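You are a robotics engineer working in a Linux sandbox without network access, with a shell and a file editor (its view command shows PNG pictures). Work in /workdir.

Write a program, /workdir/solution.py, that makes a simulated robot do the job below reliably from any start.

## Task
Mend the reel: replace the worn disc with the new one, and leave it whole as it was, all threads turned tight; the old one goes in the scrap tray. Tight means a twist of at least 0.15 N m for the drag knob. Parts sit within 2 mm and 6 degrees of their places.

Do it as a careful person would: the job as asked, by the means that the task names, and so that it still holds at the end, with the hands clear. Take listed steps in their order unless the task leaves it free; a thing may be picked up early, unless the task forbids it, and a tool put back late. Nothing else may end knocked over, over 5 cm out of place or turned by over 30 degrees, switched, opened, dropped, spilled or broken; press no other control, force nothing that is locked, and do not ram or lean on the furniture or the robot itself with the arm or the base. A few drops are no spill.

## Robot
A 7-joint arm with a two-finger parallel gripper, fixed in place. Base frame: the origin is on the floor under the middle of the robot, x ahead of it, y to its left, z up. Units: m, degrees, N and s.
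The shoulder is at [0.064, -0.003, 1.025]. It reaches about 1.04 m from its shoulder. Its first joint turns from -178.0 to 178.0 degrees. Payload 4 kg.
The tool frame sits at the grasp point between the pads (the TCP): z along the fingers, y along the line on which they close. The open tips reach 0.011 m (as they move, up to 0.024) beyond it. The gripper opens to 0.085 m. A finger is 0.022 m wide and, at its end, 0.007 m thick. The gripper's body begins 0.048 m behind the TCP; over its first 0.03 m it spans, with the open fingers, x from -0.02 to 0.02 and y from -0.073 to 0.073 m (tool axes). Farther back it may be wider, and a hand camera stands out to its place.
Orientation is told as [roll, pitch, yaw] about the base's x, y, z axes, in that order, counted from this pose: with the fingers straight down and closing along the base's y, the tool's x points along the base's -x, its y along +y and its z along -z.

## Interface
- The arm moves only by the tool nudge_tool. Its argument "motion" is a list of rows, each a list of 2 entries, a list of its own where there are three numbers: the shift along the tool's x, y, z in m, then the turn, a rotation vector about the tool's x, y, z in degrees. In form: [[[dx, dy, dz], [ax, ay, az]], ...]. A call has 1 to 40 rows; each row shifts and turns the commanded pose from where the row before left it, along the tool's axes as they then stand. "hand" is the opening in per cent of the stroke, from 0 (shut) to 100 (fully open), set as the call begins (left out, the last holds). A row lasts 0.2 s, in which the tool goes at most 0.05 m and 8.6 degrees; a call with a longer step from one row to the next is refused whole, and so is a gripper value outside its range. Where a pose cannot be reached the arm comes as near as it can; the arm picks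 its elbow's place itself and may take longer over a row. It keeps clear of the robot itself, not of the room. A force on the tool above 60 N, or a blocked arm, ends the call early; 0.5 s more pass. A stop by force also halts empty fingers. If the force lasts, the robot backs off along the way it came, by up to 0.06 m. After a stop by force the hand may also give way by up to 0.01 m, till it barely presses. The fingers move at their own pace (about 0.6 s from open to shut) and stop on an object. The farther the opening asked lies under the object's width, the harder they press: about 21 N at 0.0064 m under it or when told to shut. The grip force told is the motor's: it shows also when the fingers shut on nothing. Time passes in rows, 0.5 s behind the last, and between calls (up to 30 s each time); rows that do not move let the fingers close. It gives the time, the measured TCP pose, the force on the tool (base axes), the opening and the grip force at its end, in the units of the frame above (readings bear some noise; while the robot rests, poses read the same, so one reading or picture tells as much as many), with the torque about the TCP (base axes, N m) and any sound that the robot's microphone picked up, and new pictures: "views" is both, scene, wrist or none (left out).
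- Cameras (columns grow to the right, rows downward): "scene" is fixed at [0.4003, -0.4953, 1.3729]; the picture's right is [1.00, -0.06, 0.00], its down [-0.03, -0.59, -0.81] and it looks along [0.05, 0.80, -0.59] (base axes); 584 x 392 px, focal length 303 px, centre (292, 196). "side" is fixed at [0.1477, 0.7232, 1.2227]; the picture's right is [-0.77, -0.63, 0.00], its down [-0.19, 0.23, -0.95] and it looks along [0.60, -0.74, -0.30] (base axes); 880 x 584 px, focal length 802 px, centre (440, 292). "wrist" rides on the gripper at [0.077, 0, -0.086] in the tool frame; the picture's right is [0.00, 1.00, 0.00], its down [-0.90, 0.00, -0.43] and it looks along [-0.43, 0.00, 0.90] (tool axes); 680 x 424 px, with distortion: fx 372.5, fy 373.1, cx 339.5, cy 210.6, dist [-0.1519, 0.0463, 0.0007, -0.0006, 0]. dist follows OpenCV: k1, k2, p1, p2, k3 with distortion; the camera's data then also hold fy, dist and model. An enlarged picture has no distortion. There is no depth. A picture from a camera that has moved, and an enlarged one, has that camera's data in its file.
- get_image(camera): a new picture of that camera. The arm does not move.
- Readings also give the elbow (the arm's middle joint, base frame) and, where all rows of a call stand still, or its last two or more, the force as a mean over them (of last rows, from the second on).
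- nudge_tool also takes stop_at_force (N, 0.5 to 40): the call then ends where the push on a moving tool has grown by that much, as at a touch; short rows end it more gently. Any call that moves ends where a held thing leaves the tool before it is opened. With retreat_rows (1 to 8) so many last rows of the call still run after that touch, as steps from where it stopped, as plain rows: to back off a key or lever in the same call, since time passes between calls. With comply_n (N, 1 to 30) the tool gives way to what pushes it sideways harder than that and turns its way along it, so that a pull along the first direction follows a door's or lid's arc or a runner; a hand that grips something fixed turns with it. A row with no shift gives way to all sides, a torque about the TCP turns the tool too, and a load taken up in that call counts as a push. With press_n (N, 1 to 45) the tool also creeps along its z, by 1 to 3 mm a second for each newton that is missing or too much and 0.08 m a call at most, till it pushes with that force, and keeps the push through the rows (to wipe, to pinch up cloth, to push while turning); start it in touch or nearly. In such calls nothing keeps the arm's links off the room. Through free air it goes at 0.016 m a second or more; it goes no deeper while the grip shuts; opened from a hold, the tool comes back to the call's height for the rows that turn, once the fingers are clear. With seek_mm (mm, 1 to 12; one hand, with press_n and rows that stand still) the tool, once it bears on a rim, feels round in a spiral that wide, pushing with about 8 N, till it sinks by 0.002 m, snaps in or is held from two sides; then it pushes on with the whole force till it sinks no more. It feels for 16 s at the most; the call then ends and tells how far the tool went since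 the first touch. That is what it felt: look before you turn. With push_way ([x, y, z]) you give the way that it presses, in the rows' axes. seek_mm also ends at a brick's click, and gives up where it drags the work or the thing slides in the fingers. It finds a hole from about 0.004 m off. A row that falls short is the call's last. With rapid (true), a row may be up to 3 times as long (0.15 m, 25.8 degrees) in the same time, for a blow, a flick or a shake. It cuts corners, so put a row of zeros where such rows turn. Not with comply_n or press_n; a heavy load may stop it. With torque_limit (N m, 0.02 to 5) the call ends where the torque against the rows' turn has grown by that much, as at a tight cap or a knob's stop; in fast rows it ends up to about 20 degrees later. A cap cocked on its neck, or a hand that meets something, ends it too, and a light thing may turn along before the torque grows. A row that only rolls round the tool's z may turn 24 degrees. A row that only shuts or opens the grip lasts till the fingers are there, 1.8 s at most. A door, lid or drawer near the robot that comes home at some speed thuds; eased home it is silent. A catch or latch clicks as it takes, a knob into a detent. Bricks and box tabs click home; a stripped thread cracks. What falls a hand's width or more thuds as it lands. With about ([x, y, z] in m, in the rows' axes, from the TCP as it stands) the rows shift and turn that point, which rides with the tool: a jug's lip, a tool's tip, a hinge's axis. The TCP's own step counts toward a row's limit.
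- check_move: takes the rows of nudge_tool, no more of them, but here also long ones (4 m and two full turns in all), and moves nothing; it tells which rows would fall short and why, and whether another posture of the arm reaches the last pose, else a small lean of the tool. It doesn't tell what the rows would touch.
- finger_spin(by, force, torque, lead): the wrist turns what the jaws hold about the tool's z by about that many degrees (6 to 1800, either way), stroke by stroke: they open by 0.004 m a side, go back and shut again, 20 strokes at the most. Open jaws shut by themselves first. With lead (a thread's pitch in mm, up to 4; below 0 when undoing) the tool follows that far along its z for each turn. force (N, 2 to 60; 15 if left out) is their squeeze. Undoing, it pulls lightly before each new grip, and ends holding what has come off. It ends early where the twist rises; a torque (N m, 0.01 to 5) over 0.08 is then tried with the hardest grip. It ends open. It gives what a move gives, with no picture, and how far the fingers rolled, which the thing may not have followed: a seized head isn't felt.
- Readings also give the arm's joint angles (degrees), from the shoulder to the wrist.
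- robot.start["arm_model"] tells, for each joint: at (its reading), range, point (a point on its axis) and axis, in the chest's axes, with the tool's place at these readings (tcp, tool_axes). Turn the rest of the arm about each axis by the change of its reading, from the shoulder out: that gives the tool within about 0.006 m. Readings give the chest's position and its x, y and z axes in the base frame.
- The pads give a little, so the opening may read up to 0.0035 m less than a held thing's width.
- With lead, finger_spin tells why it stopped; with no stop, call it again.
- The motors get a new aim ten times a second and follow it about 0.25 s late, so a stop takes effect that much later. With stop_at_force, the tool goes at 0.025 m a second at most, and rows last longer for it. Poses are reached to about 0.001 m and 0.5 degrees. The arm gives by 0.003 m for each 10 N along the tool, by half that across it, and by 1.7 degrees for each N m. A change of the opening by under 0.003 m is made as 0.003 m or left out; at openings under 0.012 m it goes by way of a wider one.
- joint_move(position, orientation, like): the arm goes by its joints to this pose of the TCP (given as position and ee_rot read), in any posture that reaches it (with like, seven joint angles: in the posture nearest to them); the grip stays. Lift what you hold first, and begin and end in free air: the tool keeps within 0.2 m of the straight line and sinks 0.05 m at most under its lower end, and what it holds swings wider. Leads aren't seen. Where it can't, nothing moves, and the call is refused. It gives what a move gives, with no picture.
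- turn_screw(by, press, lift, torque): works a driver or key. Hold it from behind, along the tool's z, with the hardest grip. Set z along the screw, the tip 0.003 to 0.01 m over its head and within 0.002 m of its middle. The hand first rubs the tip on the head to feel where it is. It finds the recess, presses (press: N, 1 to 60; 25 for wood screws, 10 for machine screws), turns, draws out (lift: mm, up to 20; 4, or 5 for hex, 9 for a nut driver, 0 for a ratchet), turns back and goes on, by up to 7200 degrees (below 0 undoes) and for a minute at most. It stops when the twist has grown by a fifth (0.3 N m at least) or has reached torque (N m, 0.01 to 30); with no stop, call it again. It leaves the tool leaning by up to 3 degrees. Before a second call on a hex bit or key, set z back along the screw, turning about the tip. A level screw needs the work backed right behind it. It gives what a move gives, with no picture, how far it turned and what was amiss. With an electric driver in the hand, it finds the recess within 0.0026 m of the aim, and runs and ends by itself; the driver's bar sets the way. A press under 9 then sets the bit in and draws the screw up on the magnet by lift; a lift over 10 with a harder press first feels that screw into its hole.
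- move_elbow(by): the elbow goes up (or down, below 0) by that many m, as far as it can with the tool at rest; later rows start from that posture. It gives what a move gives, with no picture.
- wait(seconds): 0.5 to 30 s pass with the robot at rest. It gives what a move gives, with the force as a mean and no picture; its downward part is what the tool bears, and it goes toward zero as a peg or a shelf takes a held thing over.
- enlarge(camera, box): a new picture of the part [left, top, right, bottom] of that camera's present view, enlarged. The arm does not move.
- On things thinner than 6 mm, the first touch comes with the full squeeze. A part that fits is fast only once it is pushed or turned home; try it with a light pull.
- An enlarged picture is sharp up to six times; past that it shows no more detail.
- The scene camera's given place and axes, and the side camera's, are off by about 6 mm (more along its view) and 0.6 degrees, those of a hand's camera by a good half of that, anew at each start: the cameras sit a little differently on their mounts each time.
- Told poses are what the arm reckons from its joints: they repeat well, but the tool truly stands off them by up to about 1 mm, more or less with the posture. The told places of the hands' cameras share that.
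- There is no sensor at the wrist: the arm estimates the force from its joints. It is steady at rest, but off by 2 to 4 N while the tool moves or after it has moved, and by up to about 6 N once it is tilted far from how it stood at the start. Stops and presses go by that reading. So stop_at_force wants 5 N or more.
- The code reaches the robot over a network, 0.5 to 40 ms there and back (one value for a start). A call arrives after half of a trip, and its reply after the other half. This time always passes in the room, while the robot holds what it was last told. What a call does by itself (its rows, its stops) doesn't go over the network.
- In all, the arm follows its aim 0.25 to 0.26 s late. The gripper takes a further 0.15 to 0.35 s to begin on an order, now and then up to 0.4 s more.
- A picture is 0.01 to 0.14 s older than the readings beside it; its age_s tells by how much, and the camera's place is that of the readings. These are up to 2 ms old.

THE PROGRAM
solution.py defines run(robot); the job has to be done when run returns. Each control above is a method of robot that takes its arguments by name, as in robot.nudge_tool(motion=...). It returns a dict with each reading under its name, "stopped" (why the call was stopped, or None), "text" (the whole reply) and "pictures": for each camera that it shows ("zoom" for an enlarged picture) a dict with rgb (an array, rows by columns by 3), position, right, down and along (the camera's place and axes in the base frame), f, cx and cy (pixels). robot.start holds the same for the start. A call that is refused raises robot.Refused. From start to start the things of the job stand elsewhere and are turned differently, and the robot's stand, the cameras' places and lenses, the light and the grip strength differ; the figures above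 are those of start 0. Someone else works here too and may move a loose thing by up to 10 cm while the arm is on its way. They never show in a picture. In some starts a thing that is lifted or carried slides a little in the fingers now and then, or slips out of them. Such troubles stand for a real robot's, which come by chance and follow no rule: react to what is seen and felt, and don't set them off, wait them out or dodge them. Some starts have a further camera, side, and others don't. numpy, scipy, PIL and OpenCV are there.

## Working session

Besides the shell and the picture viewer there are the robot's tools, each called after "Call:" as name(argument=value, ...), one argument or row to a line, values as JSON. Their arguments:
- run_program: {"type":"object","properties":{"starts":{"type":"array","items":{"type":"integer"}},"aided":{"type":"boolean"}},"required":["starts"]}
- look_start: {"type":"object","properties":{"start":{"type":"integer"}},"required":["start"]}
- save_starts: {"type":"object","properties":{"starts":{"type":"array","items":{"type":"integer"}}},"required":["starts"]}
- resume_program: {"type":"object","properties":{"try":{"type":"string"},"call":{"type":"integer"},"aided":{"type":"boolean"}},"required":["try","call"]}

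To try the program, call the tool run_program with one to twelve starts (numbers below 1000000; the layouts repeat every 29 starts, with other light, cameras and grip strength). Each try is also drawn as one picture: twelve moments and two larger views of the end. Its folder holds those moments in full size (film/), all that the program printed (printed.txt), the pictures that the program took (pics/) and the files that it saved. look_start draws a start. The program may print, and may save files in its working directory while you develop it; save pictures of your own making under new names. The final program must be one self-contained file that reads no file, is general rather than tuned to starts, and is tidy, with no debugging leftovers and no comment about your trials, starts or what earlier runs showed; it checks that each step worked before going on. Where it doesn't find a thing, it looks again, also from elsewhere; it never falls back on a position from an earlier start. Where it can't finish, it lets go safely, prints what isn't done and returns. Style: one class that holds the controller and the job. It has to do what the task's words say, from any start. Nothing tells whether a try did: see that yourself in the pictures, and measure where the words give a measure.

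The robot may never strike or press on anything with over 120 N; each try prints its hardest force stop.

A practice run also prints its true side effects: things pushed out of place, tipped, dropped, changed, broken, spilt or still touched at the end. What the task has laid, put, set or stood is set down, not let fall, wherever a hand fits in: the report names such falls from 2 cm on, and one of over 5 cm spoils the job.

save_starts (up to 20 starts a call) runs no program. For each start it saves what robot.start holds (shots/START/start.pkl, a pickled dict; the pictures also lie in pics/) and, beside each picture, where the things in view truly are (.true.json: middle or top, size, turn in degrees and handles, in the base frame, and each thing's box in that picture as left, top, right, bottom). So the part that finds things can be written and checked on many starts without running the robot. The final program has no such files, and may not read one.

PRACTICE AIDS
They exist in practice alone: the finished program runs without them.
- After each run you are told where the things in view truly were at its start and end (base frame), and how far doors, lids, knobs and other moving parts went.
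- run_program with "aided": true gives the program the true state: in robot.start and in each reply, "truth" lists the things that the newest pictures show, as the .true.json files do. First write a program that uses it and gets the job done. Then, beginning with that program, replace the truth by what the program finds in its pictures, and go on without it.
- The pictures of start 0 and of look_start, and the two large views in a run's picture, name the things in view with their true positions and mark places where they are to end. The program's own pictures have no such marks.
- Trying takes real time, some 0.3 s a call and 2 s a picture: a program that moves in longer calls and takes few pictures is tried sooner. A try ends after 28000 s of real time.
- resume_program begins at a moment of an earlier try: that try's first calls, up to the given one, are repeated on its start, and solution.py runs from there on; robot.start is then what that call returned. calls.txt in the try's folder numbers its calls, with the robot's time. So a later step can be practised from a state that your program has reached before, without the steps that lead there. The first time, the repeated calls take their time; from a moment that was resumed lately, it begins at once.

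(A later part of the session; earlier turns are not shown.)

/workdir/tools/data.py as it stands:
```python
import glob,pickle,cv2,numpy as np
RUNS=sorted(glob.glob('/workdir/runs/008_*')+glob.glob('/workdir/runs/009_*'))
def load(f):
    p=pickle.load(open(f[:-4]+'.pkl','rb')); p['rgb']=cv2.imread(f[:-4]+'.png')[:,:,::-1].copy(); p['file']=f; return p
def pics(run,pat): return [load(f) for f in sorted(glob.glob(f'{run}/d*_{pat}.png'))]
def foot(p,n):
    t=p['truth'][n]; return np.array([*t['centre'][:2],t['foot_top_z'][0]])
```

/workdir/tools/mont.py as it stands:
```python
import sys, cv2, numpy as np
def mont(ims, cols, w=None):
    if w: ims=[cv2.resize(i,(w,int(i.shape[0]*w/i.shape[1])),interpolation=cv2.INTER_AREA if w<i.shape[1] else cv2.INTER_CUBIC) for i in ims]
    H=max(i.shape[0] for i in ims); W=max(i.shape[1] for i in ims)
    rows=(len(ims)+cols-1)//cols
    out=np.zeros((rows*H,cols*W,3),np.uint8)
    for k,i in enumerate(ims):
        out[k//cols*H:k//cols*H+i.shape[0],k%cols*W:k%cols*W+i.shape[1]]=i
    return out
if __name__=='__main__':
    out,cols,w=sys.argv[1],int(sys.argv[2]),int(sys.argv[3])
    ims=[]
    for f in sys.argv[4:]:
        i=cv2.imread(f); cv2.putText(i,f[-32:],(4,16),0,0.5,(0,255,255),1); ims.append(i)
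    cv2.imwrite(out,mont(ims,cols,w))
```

```bash
cd /workdir; cat /tmp/cal.py; cp /tmp/cal.py tools/cal.py; ls runs/009_start4 | grep png; cat runs/009_start4/printed.txt | head -60; ls shots/0 shots/0/pics pics | head -40
```

```text
import sys; sys.path.insert(0,'/workdir/tools')
from data import *
from scipy.spatial.transform import Rotation as Rot
from scipy.optimize import least_squares
def proj(p,m,X):
    A=np.array([p['right'],p['down'],p['along']]).T
    o=p['position']+A@m[:3]; A=A@Rot.from_rotvec(m[3:]).as_matrix()
    c=(X-o)@A; x=c[...,0]/c[...,2]; y=c[...,1]/c[...,2]
    if 'dist' in p:
        k1,k2,p1,p2,k3=p['dist']; r=x*x+y*y; g=1+r*(k1+r*(k2+r*k3))
        x,y=x*g+2*p1*x*y+p2*(r+2*x*x),y*g+p1*(r+2*y*y)+2*p2*x*y
    return np.stack([p['f']*x+p['cx'],p.get('fy',p['f'])*y+p['cy']],-1)
a=np.linspace(0,2*np.pi,60,endpoint=False); ring=np.stack([np.cos(a),np.sin(a),0*a],1)
def samp(I,uv): return cv2.remap(I,uv[...,0].astype(np.float32),uv[...,1].astype(np.float32),cv2.INTER_LINEAR)
if __name__=='__main__':
  out={}
  for run in RUNS:
    P=pics(run,'cal'); k=foot(P[0],'drag knob')+[0,0,.018]; obs=[]
    for p in P:
        I=cv2.GaussianBlur(np.sqrt(p['rgb'].astype(np.float32)),(0,0),.8); Y=I[...,0]+I[...,1]-1.5*I[...,2]
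        u0=proj(p,np.zeros(6),k+.0105*ring); c=u0.mean(0); best=None
        g=np.mgrid[-25:26,-25:26].reshape(2,-1).T[:,None,:]
        s=np.minimum(samp(Y,c+(u0-c)*.85+g)-samp(Y,c+(u0-c)*1.15+g),4).sum(1); u0=u0+g[s.argmax()]; c=u0.mean(0)
        t=np.linspace(.75,1.25,101); pr=samp(Y,c+(u0-c)[:,None]*t[None,:,None]); d=pr[:,:-4]-pr[:,4:]
        obs.append(c+(u0-c)*t[2:-2][d.argmax(1)][:,None])
    def res(x):
        r=[]
        for p,o in zip(P,obs):
            u=proj(p,x[:6],k+x[6:9]*[1,1,0]+x[9]*ring); n=np.roll(u,-1,0)-np.roll(u,1,0); n=n[:,::-1]*[1,-1]; n/=np.linalg.norm(n,axis=1)[:,None]
            r.append(((u-o)*n).sum(1))
        return np.concatenate(r+[x[:3]/.003*1,x[3:6]/.006*1])
    x=least_squares(res,[0]*9+[.0105],loss='soft_l1',f_scale=.5,x_scale=.001).x; r=res(x)[:-6].reshape(len(P),-1)
    print(run[-11:],'t',np.round(x[:3]*1e3,1),'r',np.round(np.degrees(x[3:6]),2),'knob',np.round(x[6:8]*1e3,2),'rad %.2f'%(x[9]*1e3),np.round(np.median(np.abs(r),1),2))
    out[run]=x
  pickle.dump(out,open('/workdir/tools/cal0.pkl','wb'))
d000_overview.png
d001_cal.png
d002_cal.png
d003_cal.png
d004_cal.png
d005_cal.png
d006_cal.png
d007_cal.png
d008_gripz_knob.png
d009_off_knob.png
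d010_heldz_drag_knob.png
d011_heldz_drag_knob.png
d012_put_drag_knob.png
d013_over_drag_collar.png
d014_gripz_drag_collar.png
d015_heldz_drag_collar.png
d016_heldz_drag_collar.png
d017_put_drag_collar.png
d018_over_line_spool.png
d019_gripz_line_spool.png
d020_heldz_line_spool.png
d021_heldz_line_spool.png
d022_put_line_spool.png
d023_over_ratchet_plate.png
d024_gripz_ratchet_plate.png
d025_heldz_ratchet_plate.png
d026_heldz_ratchet_plate.png
d027_put_ratchet_plate.png
d028_tray.png
d029_over_worn_disc.png
d030_gripz_worn_disc.png
d031_heldz_worn_disc.png
d032_heldz_worn_disc.png
d033_put_worn_disc.png
d034_bare.png
d035_over_new_disc.png
d036_near_new_disc.png
d037_nearz_new_disc.png
d038_gripz_new_disc.png
d039_heldz_new_disc.png
d040_mounted_new_disc.png
d041_over_ratchet_plate.png
d042_near_ratchet_plate.png
d043_nearz_ratchet_plate.png
d044_gripz_ratchet_plate.png
d045_heldz_ratchet_plate.png
d046_mounted_ratchet_plate.png
d047_over_line_spool.png
d048_near_line_spool.png
d049_nearz_line_spool.png
d050_gripz_line_spool.png
d051_heldz_line_spool.png
d052_mounted_line_spool.png
d053_over_drag_collar.png
d054_near_drag_collar.png
d055_nearz_drag_collar.png
d056_gripz_drag_collar.png
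d057_heldz_drag_collar.png
d058_mounted_drag_collar.png
d059_over_drag_knob.png
d060_near_drag_knob.png
d061_nearz_drag_knob.png
d062_gripz_drag_knob.png
d063_heldz_drag_knob.png
d064_turned_knob.png
film.png
jm t 8.3 p [0.4997, 0.0495, 1.1497] [0.0, 0.0, -179.8] F [0.1, -0.8, 0.7] T [-0.05, 0.07, -0.12] open 0.0853 g 0.0 j [6, 18, 0, 66, 0, 96, -6]
overview t 9.8 p [0.6203, 0.0194, 1.1611] [0.1, 21.8, 179.6] F [-1.5, -1.5, 0.1] T [0.04, -0.03, 0.02] open 0.0853 g 0.1 j [3, 18, 1, 67, 1, 73, -3]
      ! 29.6 stopped in row 11: the force on the tool changed by as much as was asked; the commanded pose now lies on the row's line, as far along as the tool got
touch t 29.6 p [0.71, 0.1002, 0.8757] [-0.2, 0.0, 179.9] F [0.3, -1.8, 0.9] T [0.12, 0.05, 0.03] open 0.0 g 11.3 j [8, 57, -1, 46, 1, 77, -9]
   fine 1 [-0.2  0.   0. ]
stroke t 41.4 p [0.7103, 0.0988, 0.8608] [-0.1, -0.2, -35.9] F [-0.9, -3.5, -0.6] T [0.22, 0.0, 0.02] open 0.0335 g 18.4 j [-6, 64, -47, 47, 42, 82, 117]
stroke t 52.8 p [0.7103, 0.099, 0.8611] [-0.1, 0.0, -35.8] F [-2.5, -2.5, -0.4] T [0.02, -0.15, 0.1] open 0.0335 g 18.6 j [-6, 64, -47, 46, 42, 82, 117]
stroke t 64.0 p [0.7106, 0.099, 0.8634] [-0.1, -0.1, -36.0] F [-1.5, -1.4, -0.3] T [-0.1, 0.11, -0.04] open 0.034 g 20.2 j [-6, 64, -48, 46, 42, 82, 117]
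stroke t 75.9 p [0.7106, 0.0988, 0.8644] [-0.1, -0.1, -36.1] F [-0.9, -4.9, -0.4] T [0.06, -0.12, 0.09] open 0.0335 g 17.4 j [-6, 64, -47, 46, 42, 82, 117]
stroke t 88.1 p [0.7104, 0.0988, 0.8654] [-0.1, -0.2, -36.1] F [0.6, -2.8, -2.4] T [0.31, 0.41, -0.02] open 0.0335 g 18.3 j [-6, 64, -49, 46, 44, 83, 117]
stroke t 99.5 p [0.7113, 0.0987, 0.8662] [-0.1, -0.3, -35.9] F [-0.6, -4.1, -1.3] T [0.17, 0.02, -0.02] open 0.034 g 19.5 j [-6, 64, -48, 46, 43, 82, 117]
stroke t 111.7 p [0.7105, 0.099, 0.8682] [-0.1, -0.3, -36.3] F [-0.9, -4.8, 0.0] T [0.06, -0.11, -0.06] open 0.0335 g 18.0 j [-6, 64, -50, 46, 44, 83, 116]
stroke t 124.2 p [0.7108, 0.099, 0.8689] [-0.1, -0.2, -36.1] F [1.9, -3.0, -0.7] T [-0.03, 0.34, 0.11] open 0.0335 g 17.9 j [-6, 64, -50, 46, 44, 83, 117]
pull t 125.1 p [0.7108, 0.099, 0.8689] [-0.1, -0.2, -36.2] F [3.7, -3.9, -5.8] T [0.0, 0.25, 0.1] open 0.0335 g 18.0 j [-6, 64, -50, 46, 44, 83, 117]
stroke t 137.8 p [0.7111, 0.099, 0.8719] [-0.1, -0.2, -36.1] F [0.0, -4.2, 1.0] T [0.16, 0.15, -0.18] open 0.034 g 17.5 j [-6, 64, -50, 45, 44, 84, 117]
pull t 138.7 p [0.7108, 0.1005, 0.8737] [0.1, -0.1, -36.2] F [-0.1, -2.7, -0.4] T [0.34, 0.14, -0.04] open 0.034 g 18.4 j [-6, 64, -50, 45, 44, 84, 117]
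stroke t 151.3 p [0.7102, 0.0991, 0.8724] [-0.3, 0.1, -36.6] F [-2.2, -1.6, -1.1] T [-0.13, 0.07, -0.43] open 0.034 g 16.8 j [-6, 64, -50, 45, 44, 84, 116]
pull t 152.2 p [0.7102, 0.0991, 0.8724] [-0.3, 0.2, -36.6] F [-2.6, -2.9, -3.8] T [-0.07, -0.05, -0.37] open 0.034 g 17.1 j [-6, 65, -50, 45, 44, 84, 116]
stroke t 164.7 p [0.7099, 0.0996, 0.8734] [-0.3, 0.1, -36.4] F [-2.8, -3.6, 0.2] T [0.42, 0.13, -0.49] open 0.034 g 16.3 j [-6, 64, -50, 45, 44, 85, 117]
pull t 165.6 p [0.7099, 0.0996, 0.8734] [-0.4, 0.2, -36.3] F [-1.7, -4.3, -4.3] T [0.44, 0.07, -0.42] open 0.034 g 16.7 j [-6, 64, -50, 45, 44, 85, 117]
stroke t 178.0 p [0.7108, 0.0992, 0.875] [-0.1, -0.2, -36.0] F [-0.6, -1.8, -0.9] T [0.01, 0.23, -0.16] open 0.0335 g 17.9 j [-6, 65, -52, 45, 46, 85, 116]
pull t 178.9 p [0.7104, 0.1009, 0.8773] [0.0, -0.1, -35.9] F [0.0, -1.7, -1.5] T [0.25, 0.07, -0.14] open 0.0335 g 17.6 j [-6, 65, -52, 45, 46, 85, 116]
    truth drag knob [0.71, 0.101, 0.869] [0.859, 0.878] yaw 11.0 tilt 2 seen rel [ -0.4   0.7 -24.1]
    truth drag knob [0.71, 0.101, 0.869] [0.859, 0.878] yaw 11.0 tilt 2 seen rel [ -0.4   0.7 -24.1]
drag knob carried t 186.0 p [0.5395, 0.1004, 0.8879] [-0.1, 0.1, 179.9] F [-0.1, -1.2, 0.0] T [0.12, 0.01, -0.13] open 0.0335 g 17.8 j [-8, 38, -33, 90, 23, 58, -31]
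    truth drag knob [0.541, 0.1, 0.751] [0.741, 0.761] yaw -133.0 tilt 2 seen rel [  1.2   0.3 -24.4]
      ! 189.5 stopped in row 8: the force on the tool changed by as much as was asked; the commanded pose now lies on the row's line, as far along as the tool got
drag knob down t 189.5 p [0.5394, 0.0999, 0.7635] [-0.1, 0.0, 180.0] F [0.2, -0.5, 1.0] T [-0.06, 0.2, 0.06] open 0.0335 g 17.5 j [-5, 49, -26, 97, 30, 42, -36]
    truth drag knob [0.541, 0.1, 0.739] [0.73, 0.748] yaw -134.0 tilt 0 seen rel [  1.1  -0.1 -75. ]
    truth drag collar [0.71, 0.1, 0.828] [0.822, 0.834] yaw -90.0 tilt 0 seen rel [  0.5  -0.7 -61.7]
   fine 4 [ 0.2 -0.5  0.9]
drag collar at t 200.6 p [0.7105, 0.0996, 0.8473] [0.1, 0.0, 180.0] F [-1.6, -0.5, 1.2] T [0.03, -0.23, 0.08] open 0.0416 g 0.0 j [-1, 61, -27, 48, 24, 76, -20]
drag collar grip t 201.7 p [0.7107, 0.0999, 0.8476] [-0.2, 0.0, -180.0] F [-0.4, -1.7, 2.1] T [0.05, -0.22, -0.03] open 0.0281 g 20.0 j [-1, 61, -27, 48, 24, 76, -20]
    truth drag collar [0.71, 0.1, 0.828] [0.822, 0.834] yaw -90.0 tilt 0 seen rel [ -0.7   0.1 -19.6]
drag collar lifted t 203.6 p [0.7101, 0.0999, 0.8782] [-0.2, -0.1, -180.0] F [-0.2, -1.8, -0.8] T [0.16, -0.02, -0.13] open 0.0281 g 19.7 j [-1, 60, -29, 45, 25, 80, -20]
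    truth drag collar [0.709, 0.1, 0.859] [0.853, 0.865] yaw -90.0 tilt 0 seen rel [ -1.1   0.1 -19.2]
drag collar carried t 206.3 p [0.5401, 0.1796, 0.878] [0.3, 0.3, -180.0] F [0.1, -2.2, 0.5] T [0.18, 0.05, 0.08] open 0.0281 g 20.6 j [2, 41, -31, 86, 24, 59, -39]
    truth drag collar [0.539, 0.181, 0.746] [0.74, 0.752] yaw -90.0 tilt 0 seen rel [ -0.9   0.4 -20.2]
      ! 209.8 stopped in row 8: the force on the tool changed by as much as was asked; the commanded pose now lies on the row's line, as far along as the tool got
drag collar down t 209.8 p [0.5395, 0.1803, 0.7556] [-0.1, -0.2, -179.9] F [-0.4, -1.5, 1.2] T [0.07, -0.05, -0.01] open 0.0281 g 20.2 j [5, 51, -26, 92, 29, 44, -44]
    truth drag collar [0.539, 0.181, 0.736] [0.73, 0.742] yaw -90.0 tilt 0 seen rel [ -0.6   0.1 -69.9]
    truth line spool [0.71, 0.1, 0.804] [0.778, 0.831] yaw -90.0 tilt 0 seen rel [  0.6  -0.4 -86.4]
   fine 4 [-0.7 -0.3 -0.3]
line spool at t 220.8 p [0.7096, 0.1001, 0.8358] [0.1, 0.3, -179.9] F [0.8, -1.9, 1.3] T [0.16, 0.09, -0.08] open 0.0464 g 0.0 j [-1, 61, -29, 50, 26, 74, -21]
line spool grip t 221.9 p [0.7096, 0.0999, 0.8359] [0.2, 0.3, -179.9] F [0.4, -2.8, 1.4] T [0.11, 0.0, -0.1] open 0.034 g 21.1 j [-1, 61, -28, 50, 26, 74, -21]
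    truth line spool [0.71, 0.1, 0.804] [0.778, 0.831] yaw -90.0 tilt 0 seen rel [  0.4   0.1 -31.9]
line spool lifted t 225.5 p [0.7092, 0.1, 0.9114] [0.1, 0.2, -179.9] F [0.3, -2.5, -2.3] T [0.29, 0.02, -0.07] open 0.034 g 20.6 j [0, 58, -29, 42, 24, 84, -19]
    truth line spool [0.71, 0.1, 0.88] [0.853, 0.907] yaw -90.0 tilt 0 seen rel [  0.8   0.  -31.4]
line spool carried t 228.2 p [0.6403, 0.2902, 0.9119] [0.1, -0.2, -179.9] F [0.9, -1.3, -0.5] T [0.19, 0.18, 0.13] open 0.034 g 20.9 j [17, 57, -29, 45, 24, 83, -37]
    truth line spool [0.64, 0.291, 0.769] [0.742, 0.795] yaw -90.0 tilt 0 seen rel [ -0.3   0.9 -30.9]
      ! 232.1 stopped in row 10: the force on the tool changed by as much as was asked; the commanded pose now lies on the row's line, as far along as the tool got
line spool down t 232.1 p [0.6404, 0.2905, 0.788] [0.1, -0.1, -179.8] F [0.9, -2.0, 0.6] T [0.24, 0.24, 0.01] open 0.034 g 20.6 j [16, 63, -27, 54, 26, 68, -40]
    truth line spool [0.64, 0.291, 0.756] [0.73, 0.783] yaw -90.0 tilt 0 seen rel [  0.2   0.5 -81.7]
    truth ratchet plate [0.71, 0.1, 0.778] [0.77, 0.786] yaw -90.0 tilt 0 seen rel [   1.1    0.5 -111.1]
   fine 4 [-0.7  0.  -0.3]
ratchet plate at t 244.5 p [0.7097, 0.0996, 0.7979] [-0.2, 0.0, 179.8] F [0.6, -1.2, 0.8] T [0.07, 0.07, -0.02] open 0.0464 g 0.1 j [-1, 64, -28, 51, 26, 70, -22]
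ratchet plate grip t 245.6 p [0.7097, 0.0997, 0.798] [-0.1, 0.0, -179.7] F [0.6, -0.9, 0.9] T [-0.04, 0.07, -0.01] open 0.034 g 20.5 j [-1, 64, -28, 51, 26, 70, -21]
    truth ratchet plate [0.71, 0.1, 0.778] [0.77, 0.786] yaw -90.0 tilt 0 seen rel [  0.3   0.3 -20. ]
ratchet plate lifted t 249.5 p [0.7091, 0.1004, 0.8818] [-0.2, 0.0, -179.7] F [0.6, -2.2, -1.2] T [0.18, 0.23, -0.02] open 0.034 g 21.3 j [0, 59, -28, 45, 24, 80, -19]
    truth ratchet plate [0.71, 0.101, 0.862] [0.854, 0.87] yaw -90.0 tilt 0 seen rel [  0.9   0.6 -19.8]
pics:

shots/0:
pics
start.pkl

shots/0/pics:
000_scene.json
000_scene.png
000_scene.true.json
000_side.json
000_side.png
000_side.true.json
000_wrist.json
000_wrist.png
000_wrist.true.json
```

```bash
cd /workdir; R=runs/009_start4; python3 tools/mont.py view/a.png 3 640 $R/d000_overview.png $R/d001_cal.png $R/d002_cal.png $R/d004_cal.png $R/d013*.png $R/d018*.png $R/d023*.png $R/d028*.png $R/d029*.png $R/d034*.png $R/d035*.png $R/d036*.png
```

```text
(no output)
```

View /workdir/view/a.png

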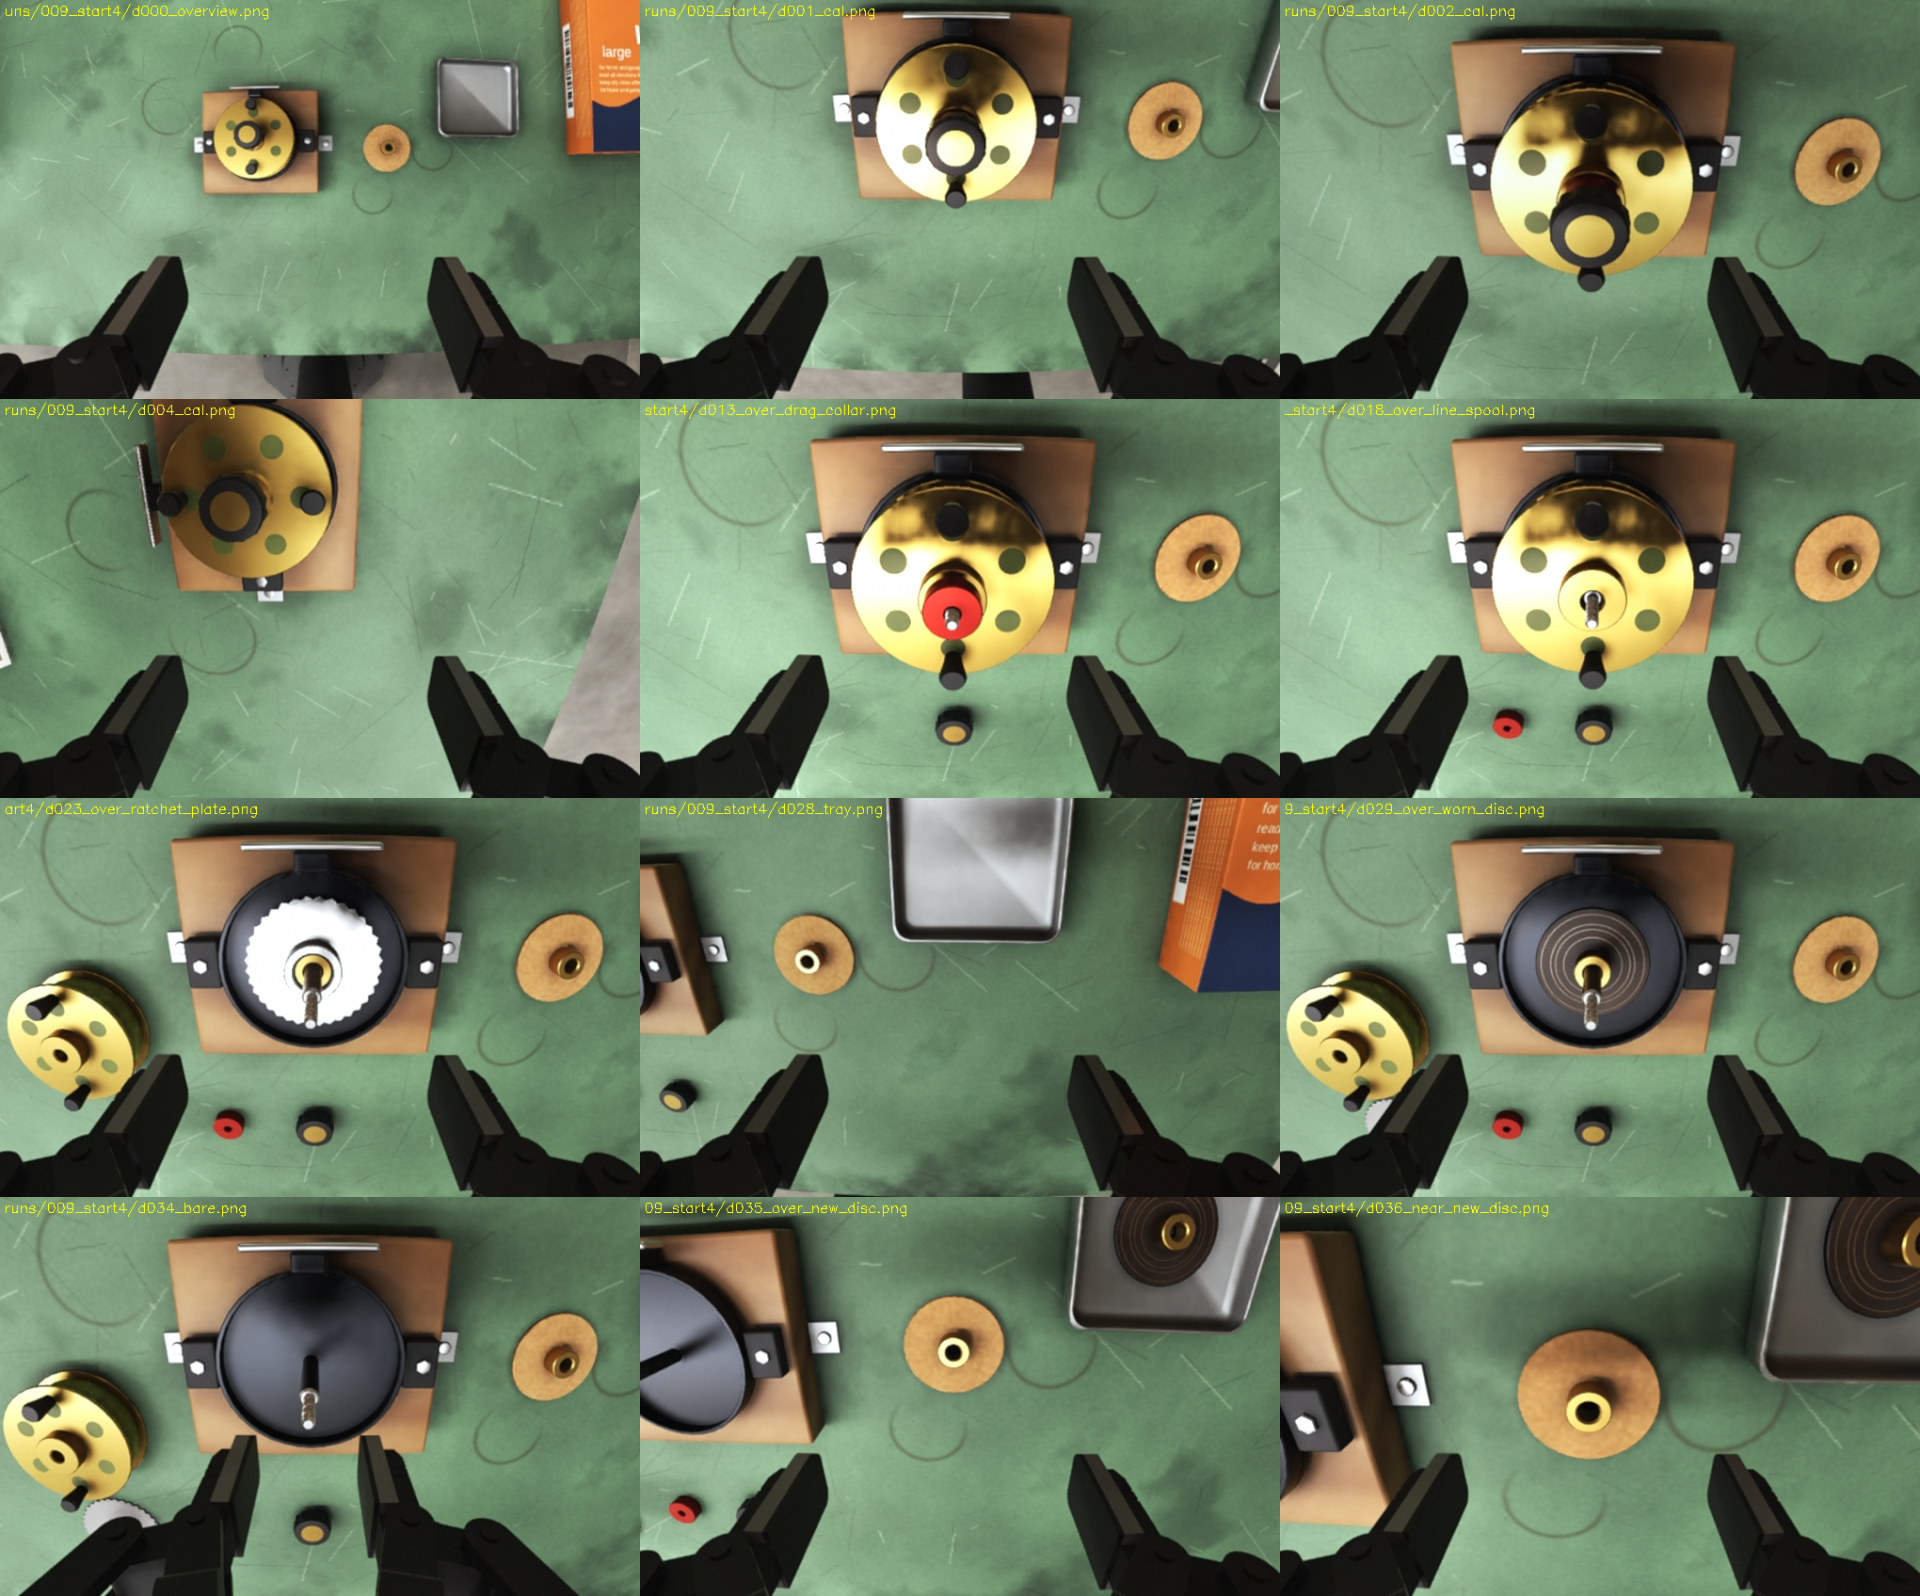

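```bash
cd /workdir; R=runs/009_start5; python3 tools/mont.py view/a.png 4 480 $R/d0*_nearz_*.png $R/d0*_gripz_*.png $R/d0*heldz_drag_knob.png $R/d0*heldz_drag_collar.png  $R/d0*heldz_rat*.png; ls $R/*png | wc -l; python3 -c "
import sys; sys.path.insert(0,'tools')
from data import *
for f in ['d037*','d002*','d038*']:
  p=load(glob.glob('runs/009_start4/'+f+'.png')[0]); print({k:(v if k!='rgb' else v.shape) for k,v in p.items() if k!='truth'})
"
```

```text
66
{'position': array([ 0.7807, -0.0907,  0.8928]), 'right': array([ 0.003 , -1.    ,  0.0038]), 'down': array([-0.9029, -0.0012,  0.43  ]), 'along': array([-0.43  , -0.0047, -0.9029]), 'f': 1028.7, 'cx': 338.1, 'cy': 170.7, 'age_s': 0.039, 'tag': 'nearz new disc', 'tcp': array([ 0.7039, -0.0915,  0.8071]), 'R': array([[ 0.99999238,  0.00348454,  0.00175749],
       [ 0.00349065, -0.99998784, -0.00348454],
       [ 0.00174533,  0.00349065, -0.99999238]]), 'opening': 0.0853, 'rgb': (423, 680, 3), 'file': 'runs/009_start4/d037_nearz_new_disc.png'}
{'position': array([0.7865, 0.0994, 0.975 ]), 'right': array([ 0.0025, -1.    , -0.0023]), 'down': array([-0.9023, -0.0033,  0.4311]), 'along': array([-0.4311,  0.001 , -0.9023]), 'f': 372.5, 'cx': 339.5, 'cy': 210.6, 'fy': 373.1, 'dist': array([-0.1519,  0.0463,  0.0007, -0.0006,  0.    ]), 'model': 'radial', 'age_s': 0.036, 'tag': 'cal', 'tcp': array([0.7095, 0.0992, 0.8897]), 'R': array([[ 9.99998477e-01,  1.74532571e-03, -3.04617110e-06],
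       [ 1.74532837e-03, -9.99996954e-01,  1.74532571e-03],
       [ 0.00000000e+00, -1.74532837e-03, -9.99998477e-01]]), 'opening': 0.0853, 'rgb': (424, 680, 3), 'file': 'runs/009_start4/d002_cal.png'}
{'position': array([ 0.7798, -0.0915,  0.8455]), 'right': array([-0.0024, -1.    , -0.0024]), 'down': array([-0.9011,  0.0011,  0.4337]), 'along': array([-0.4337,  0.0032, -0.9011]), 'f': 868.6, 'cx': 338.3, 'cy': 97.1, 'age_s': 0.04, 'tag': 'gripz new disc', 'tcp': array([ 0.7025, -0.0913,  0.7602]), 'R': array([[ 0.99999238, -0.00349369, -0.00173922],
       [-0.00349065, -0.99999237,  0.00175141],
       [-0.00174533, -0.00174533, -0.99999695]]), 'opening': 0.0216, 'rgb': (423, 680, 3), 'file': 'runs/009_start4/d038_gripz_new_disc.png'}
```

View /workdir/view/a.png

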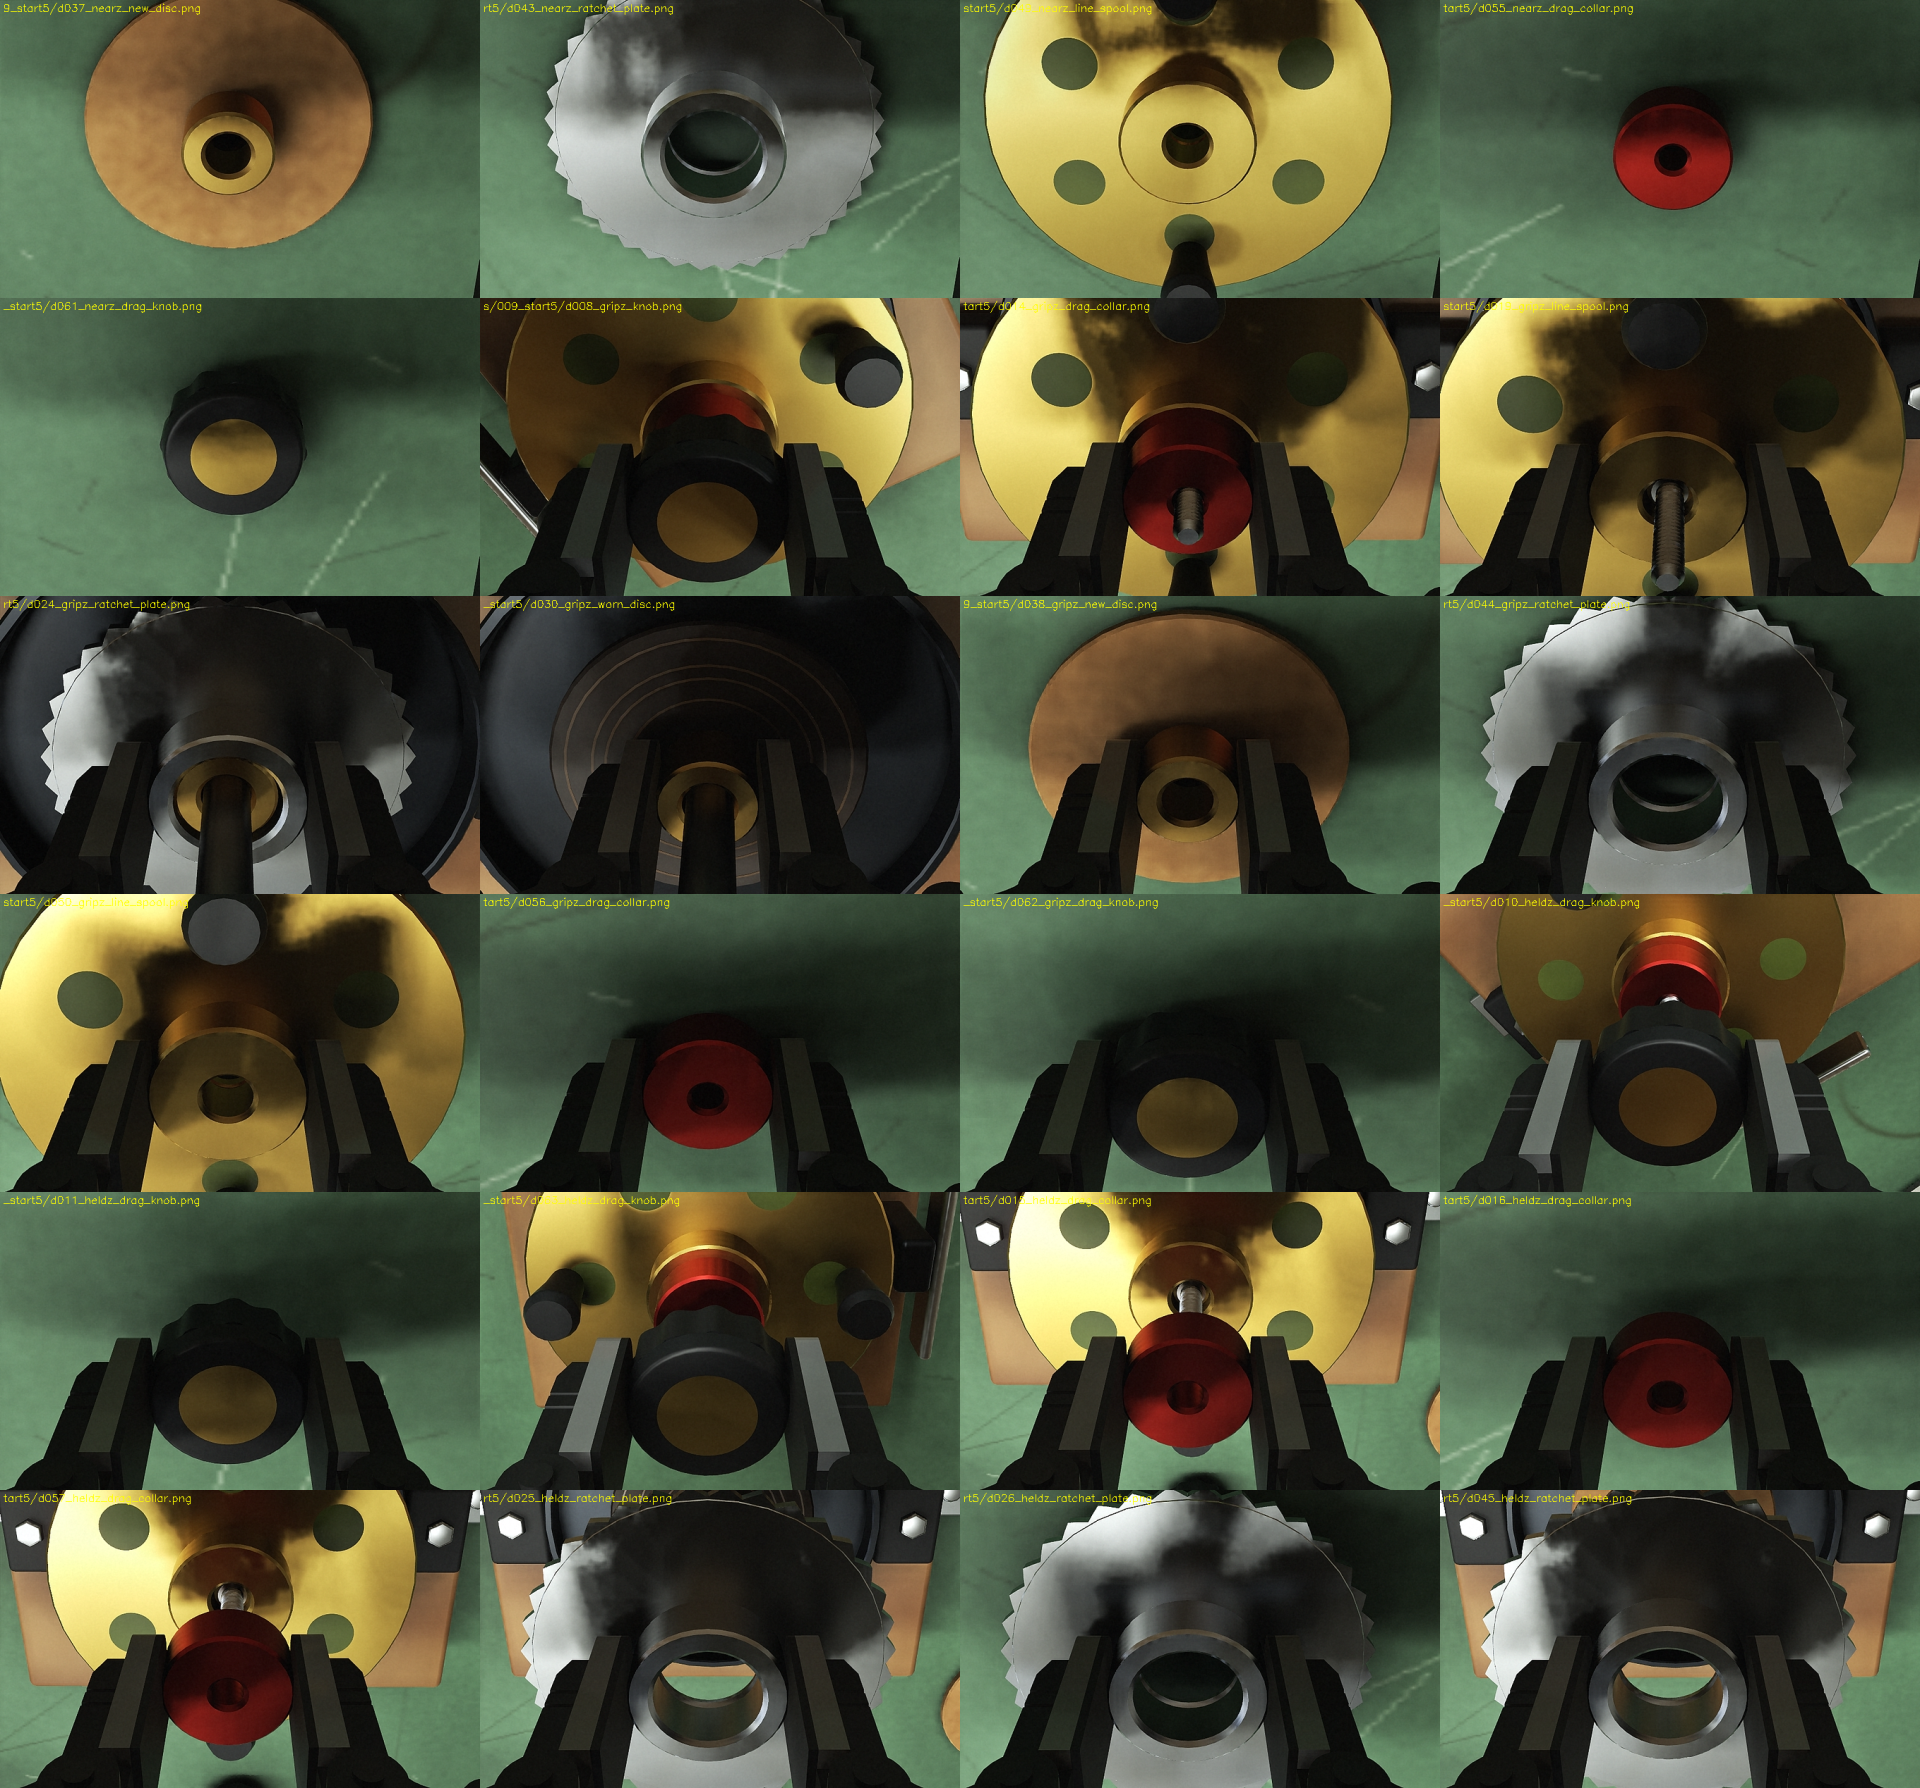

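```bash
cd /workdir; python3 - <<'E'
import pickle,numpy as np,json
for s in range(0,40,3):
    d=pickle.load(open(f'shots/{s}/start.pkl','rb'))
    w=d['pictures']['wrist']
    print(s,d['chest position'],d['position'],d['ee_rot'],round(w['f'],1),w['cx'],w['cy'],w.get('dist'),w['rgb'].shape, np.round(d['arm_model']['joints'][1]['point'],3) if 'joints' in d['arm_model'] else '')
print(d.keys()); print(d['arm_model'])
E
python3 tools/mont.py view/a.png 4 480 runs/00[89]*/d000_overview.png
```

```text
0 [-0.0001, -0.0001, 1.0248] [0.3366, 0.3131, 1.1034] [-0.1, 0.0, -0.2] 372.5 339.5 210.6 [-0.1519  0.0463  0.0007 -0.0006  0.    ] (424, 680, 3) 
3 [0.0, -0.0001, 1.0248] [0.4762, -0.2621, 1.0731] [0.0, 0.0, -0.1] 372.5 339.5 210.6 [-0.1519  0.0463  0.0007 -0.0006  0.    ] (424, 680, 3) 
6 [0.0, -0.0, 1.0248] [0.4592, 0.0319, 1.0923] [0.0, -0.1, 0.0] 372.5 339.5 210.6 [-0.1519  0.0463  0.0007 -0.0006  0.    ] (424, 680, 3) 
9 [-0.0001, -0.0, 1.0248] [0.4361, -0.1449, 1.114] [0.1, -0.1, 0.1] 372.5 339.5 210.6 [-0.1519  0.0463  0.0007 -0.0006  0.    ] (424, 680, 3) 
12 [-0.0001, -0.0001, 1.0248] [0.4086, 0.2103, 1.1181] [0.0, 0.0, 0.1] 372.5 339.5 210.6 [-0.1519  0.0463  0.0007 -0.0006  0.    ] (424, 680, 3) 
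15 [0.0001, 0.0, 1.0247] [0.2873, 0.2421, 1.1283] [0.0, 0.0, 0.0] 372.5 339.5 210.6 [-0.1519  0.0463  0.0007 -0.0006  0.    ] (424, 680, 3) 
18 [0.0, 0.0001, 1.0246] [0.2817, -0.2497, 1.1273] [0.0, 0.0, 0.0] 372.5 339.5 210.6 [-0.1519  0.0463  0.0007 -0.0006  0.    ] (424, 680, 3) 
21 [-0.0, 0.0001, 1.0248] [0.3529, 0.2943, 1.0472] [0.1, 0.0, 0.0] 372.5 339.5 210.6 [-0.1519  0.0463  0.0007 -0.0006  0.    ] (424, 680, 3) 
24 [0.0001, 0.0, 1.0248] [0.4596, -0.0079, 1.0786] [0.0, 0.0, -0.1] 372.5 339.5 210.6 [-0.1519  0.0463  0.0007 -0.0006  0.    ] (424, 680, 3) 
27 [0.0, -0.0, 1.0247] [0.4423, -0.0634, 1.0715] [0.0, -0.1, -0.1] 372.5 339.5 210.6 [-0.1519  0.0463  0.0007 -0.0006  0.    ] (424, 680, 3) 
30 [-0.0001, -0.0001, 1.025] [0.4549, -0.0668, 1.1256] [0.0, -0.1, 0.0] 372.5 339.5 210.6 [-0.1519  0.0463  0.0007 -0.0006  0.    ] (424, 680, 3) 
33 [-0.0001, -0.0, 1.0249] [0.4583, -0.0351, 1.1006] [0.1, -0.1, -0.1] 372.5 339.5 210.6 [-0.1519  0.0463  0.0007 -0.0006  0.    ] (424, 680, 3) 
36 [-0.0001, 0.0001, 1.0249] [0.4291, -0.1656, 1.06] [0.0, 0.0, -0.1] 372.5 339.5 210.6 [-0.1519  0.0463  0.0007 -0.0006  0.    ] (424, 680, 3) 
39 [-0.0001, 0.0, 1.0247] [0.3319, -0.2864, 1.0711] [-0.1, -0.1, 0.1] 372.5 339.5 210.6 [-0.1519  0.0463  0.0007 -0.0006  0.    ] (424, 680, 3) 
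dict_keys(['stopped', 'text', 'time', 'position', 'ee_rot', 'wrist_force', 'ft_torque', 'opening', 'grip_force', 'joint angles', 'elbow', 'chest position', 'chest axes', 'pictures', 'arm_model'])
{'at': [-46.53, 11.64, 0.21, 88.69, -0.09, 79.55, -133.13], 'range': [[-175.0, 175.0], [-126.0, 126.0], [-175.0, 175.0], [2.0, 145.0], [-175.0, 175.0], [-117.0, 117.0], [-175.0, 175.0]], 'point': [[0.06, 0.0, -0.1284], [0.0561, -0.0037, 0.0], [0.0807, -0.0389, 0.2061], [0.1145, -0.0653, 0.4121], [0.2597, -0.2103, 0.3747], [0.3312, -0.2861, 0.3557], [0.3317, -0.2861, 0.1883]], 'axis': [[0.0, 0.0, 1.0], [0.7257, 0.688, 0.0], [-0.1388, 0.1464, -0.9794], [0.7282, 0.6854, -0.0007], [-0.6742, 0.7165, 0.1793], [0.7284, 0.6852, 0.0007], [-0.002, 0.0011, 1.0]], 'slides': [False, False, False, False, False, False, False], 'tcp': [0.332, -0.2863, 0.0462], 'tool_axes': [[-1.0, -0.002, -0.002], [-0.002, 1.0, -0.0011], [0.002, -0.0011, -1.0]]}
```

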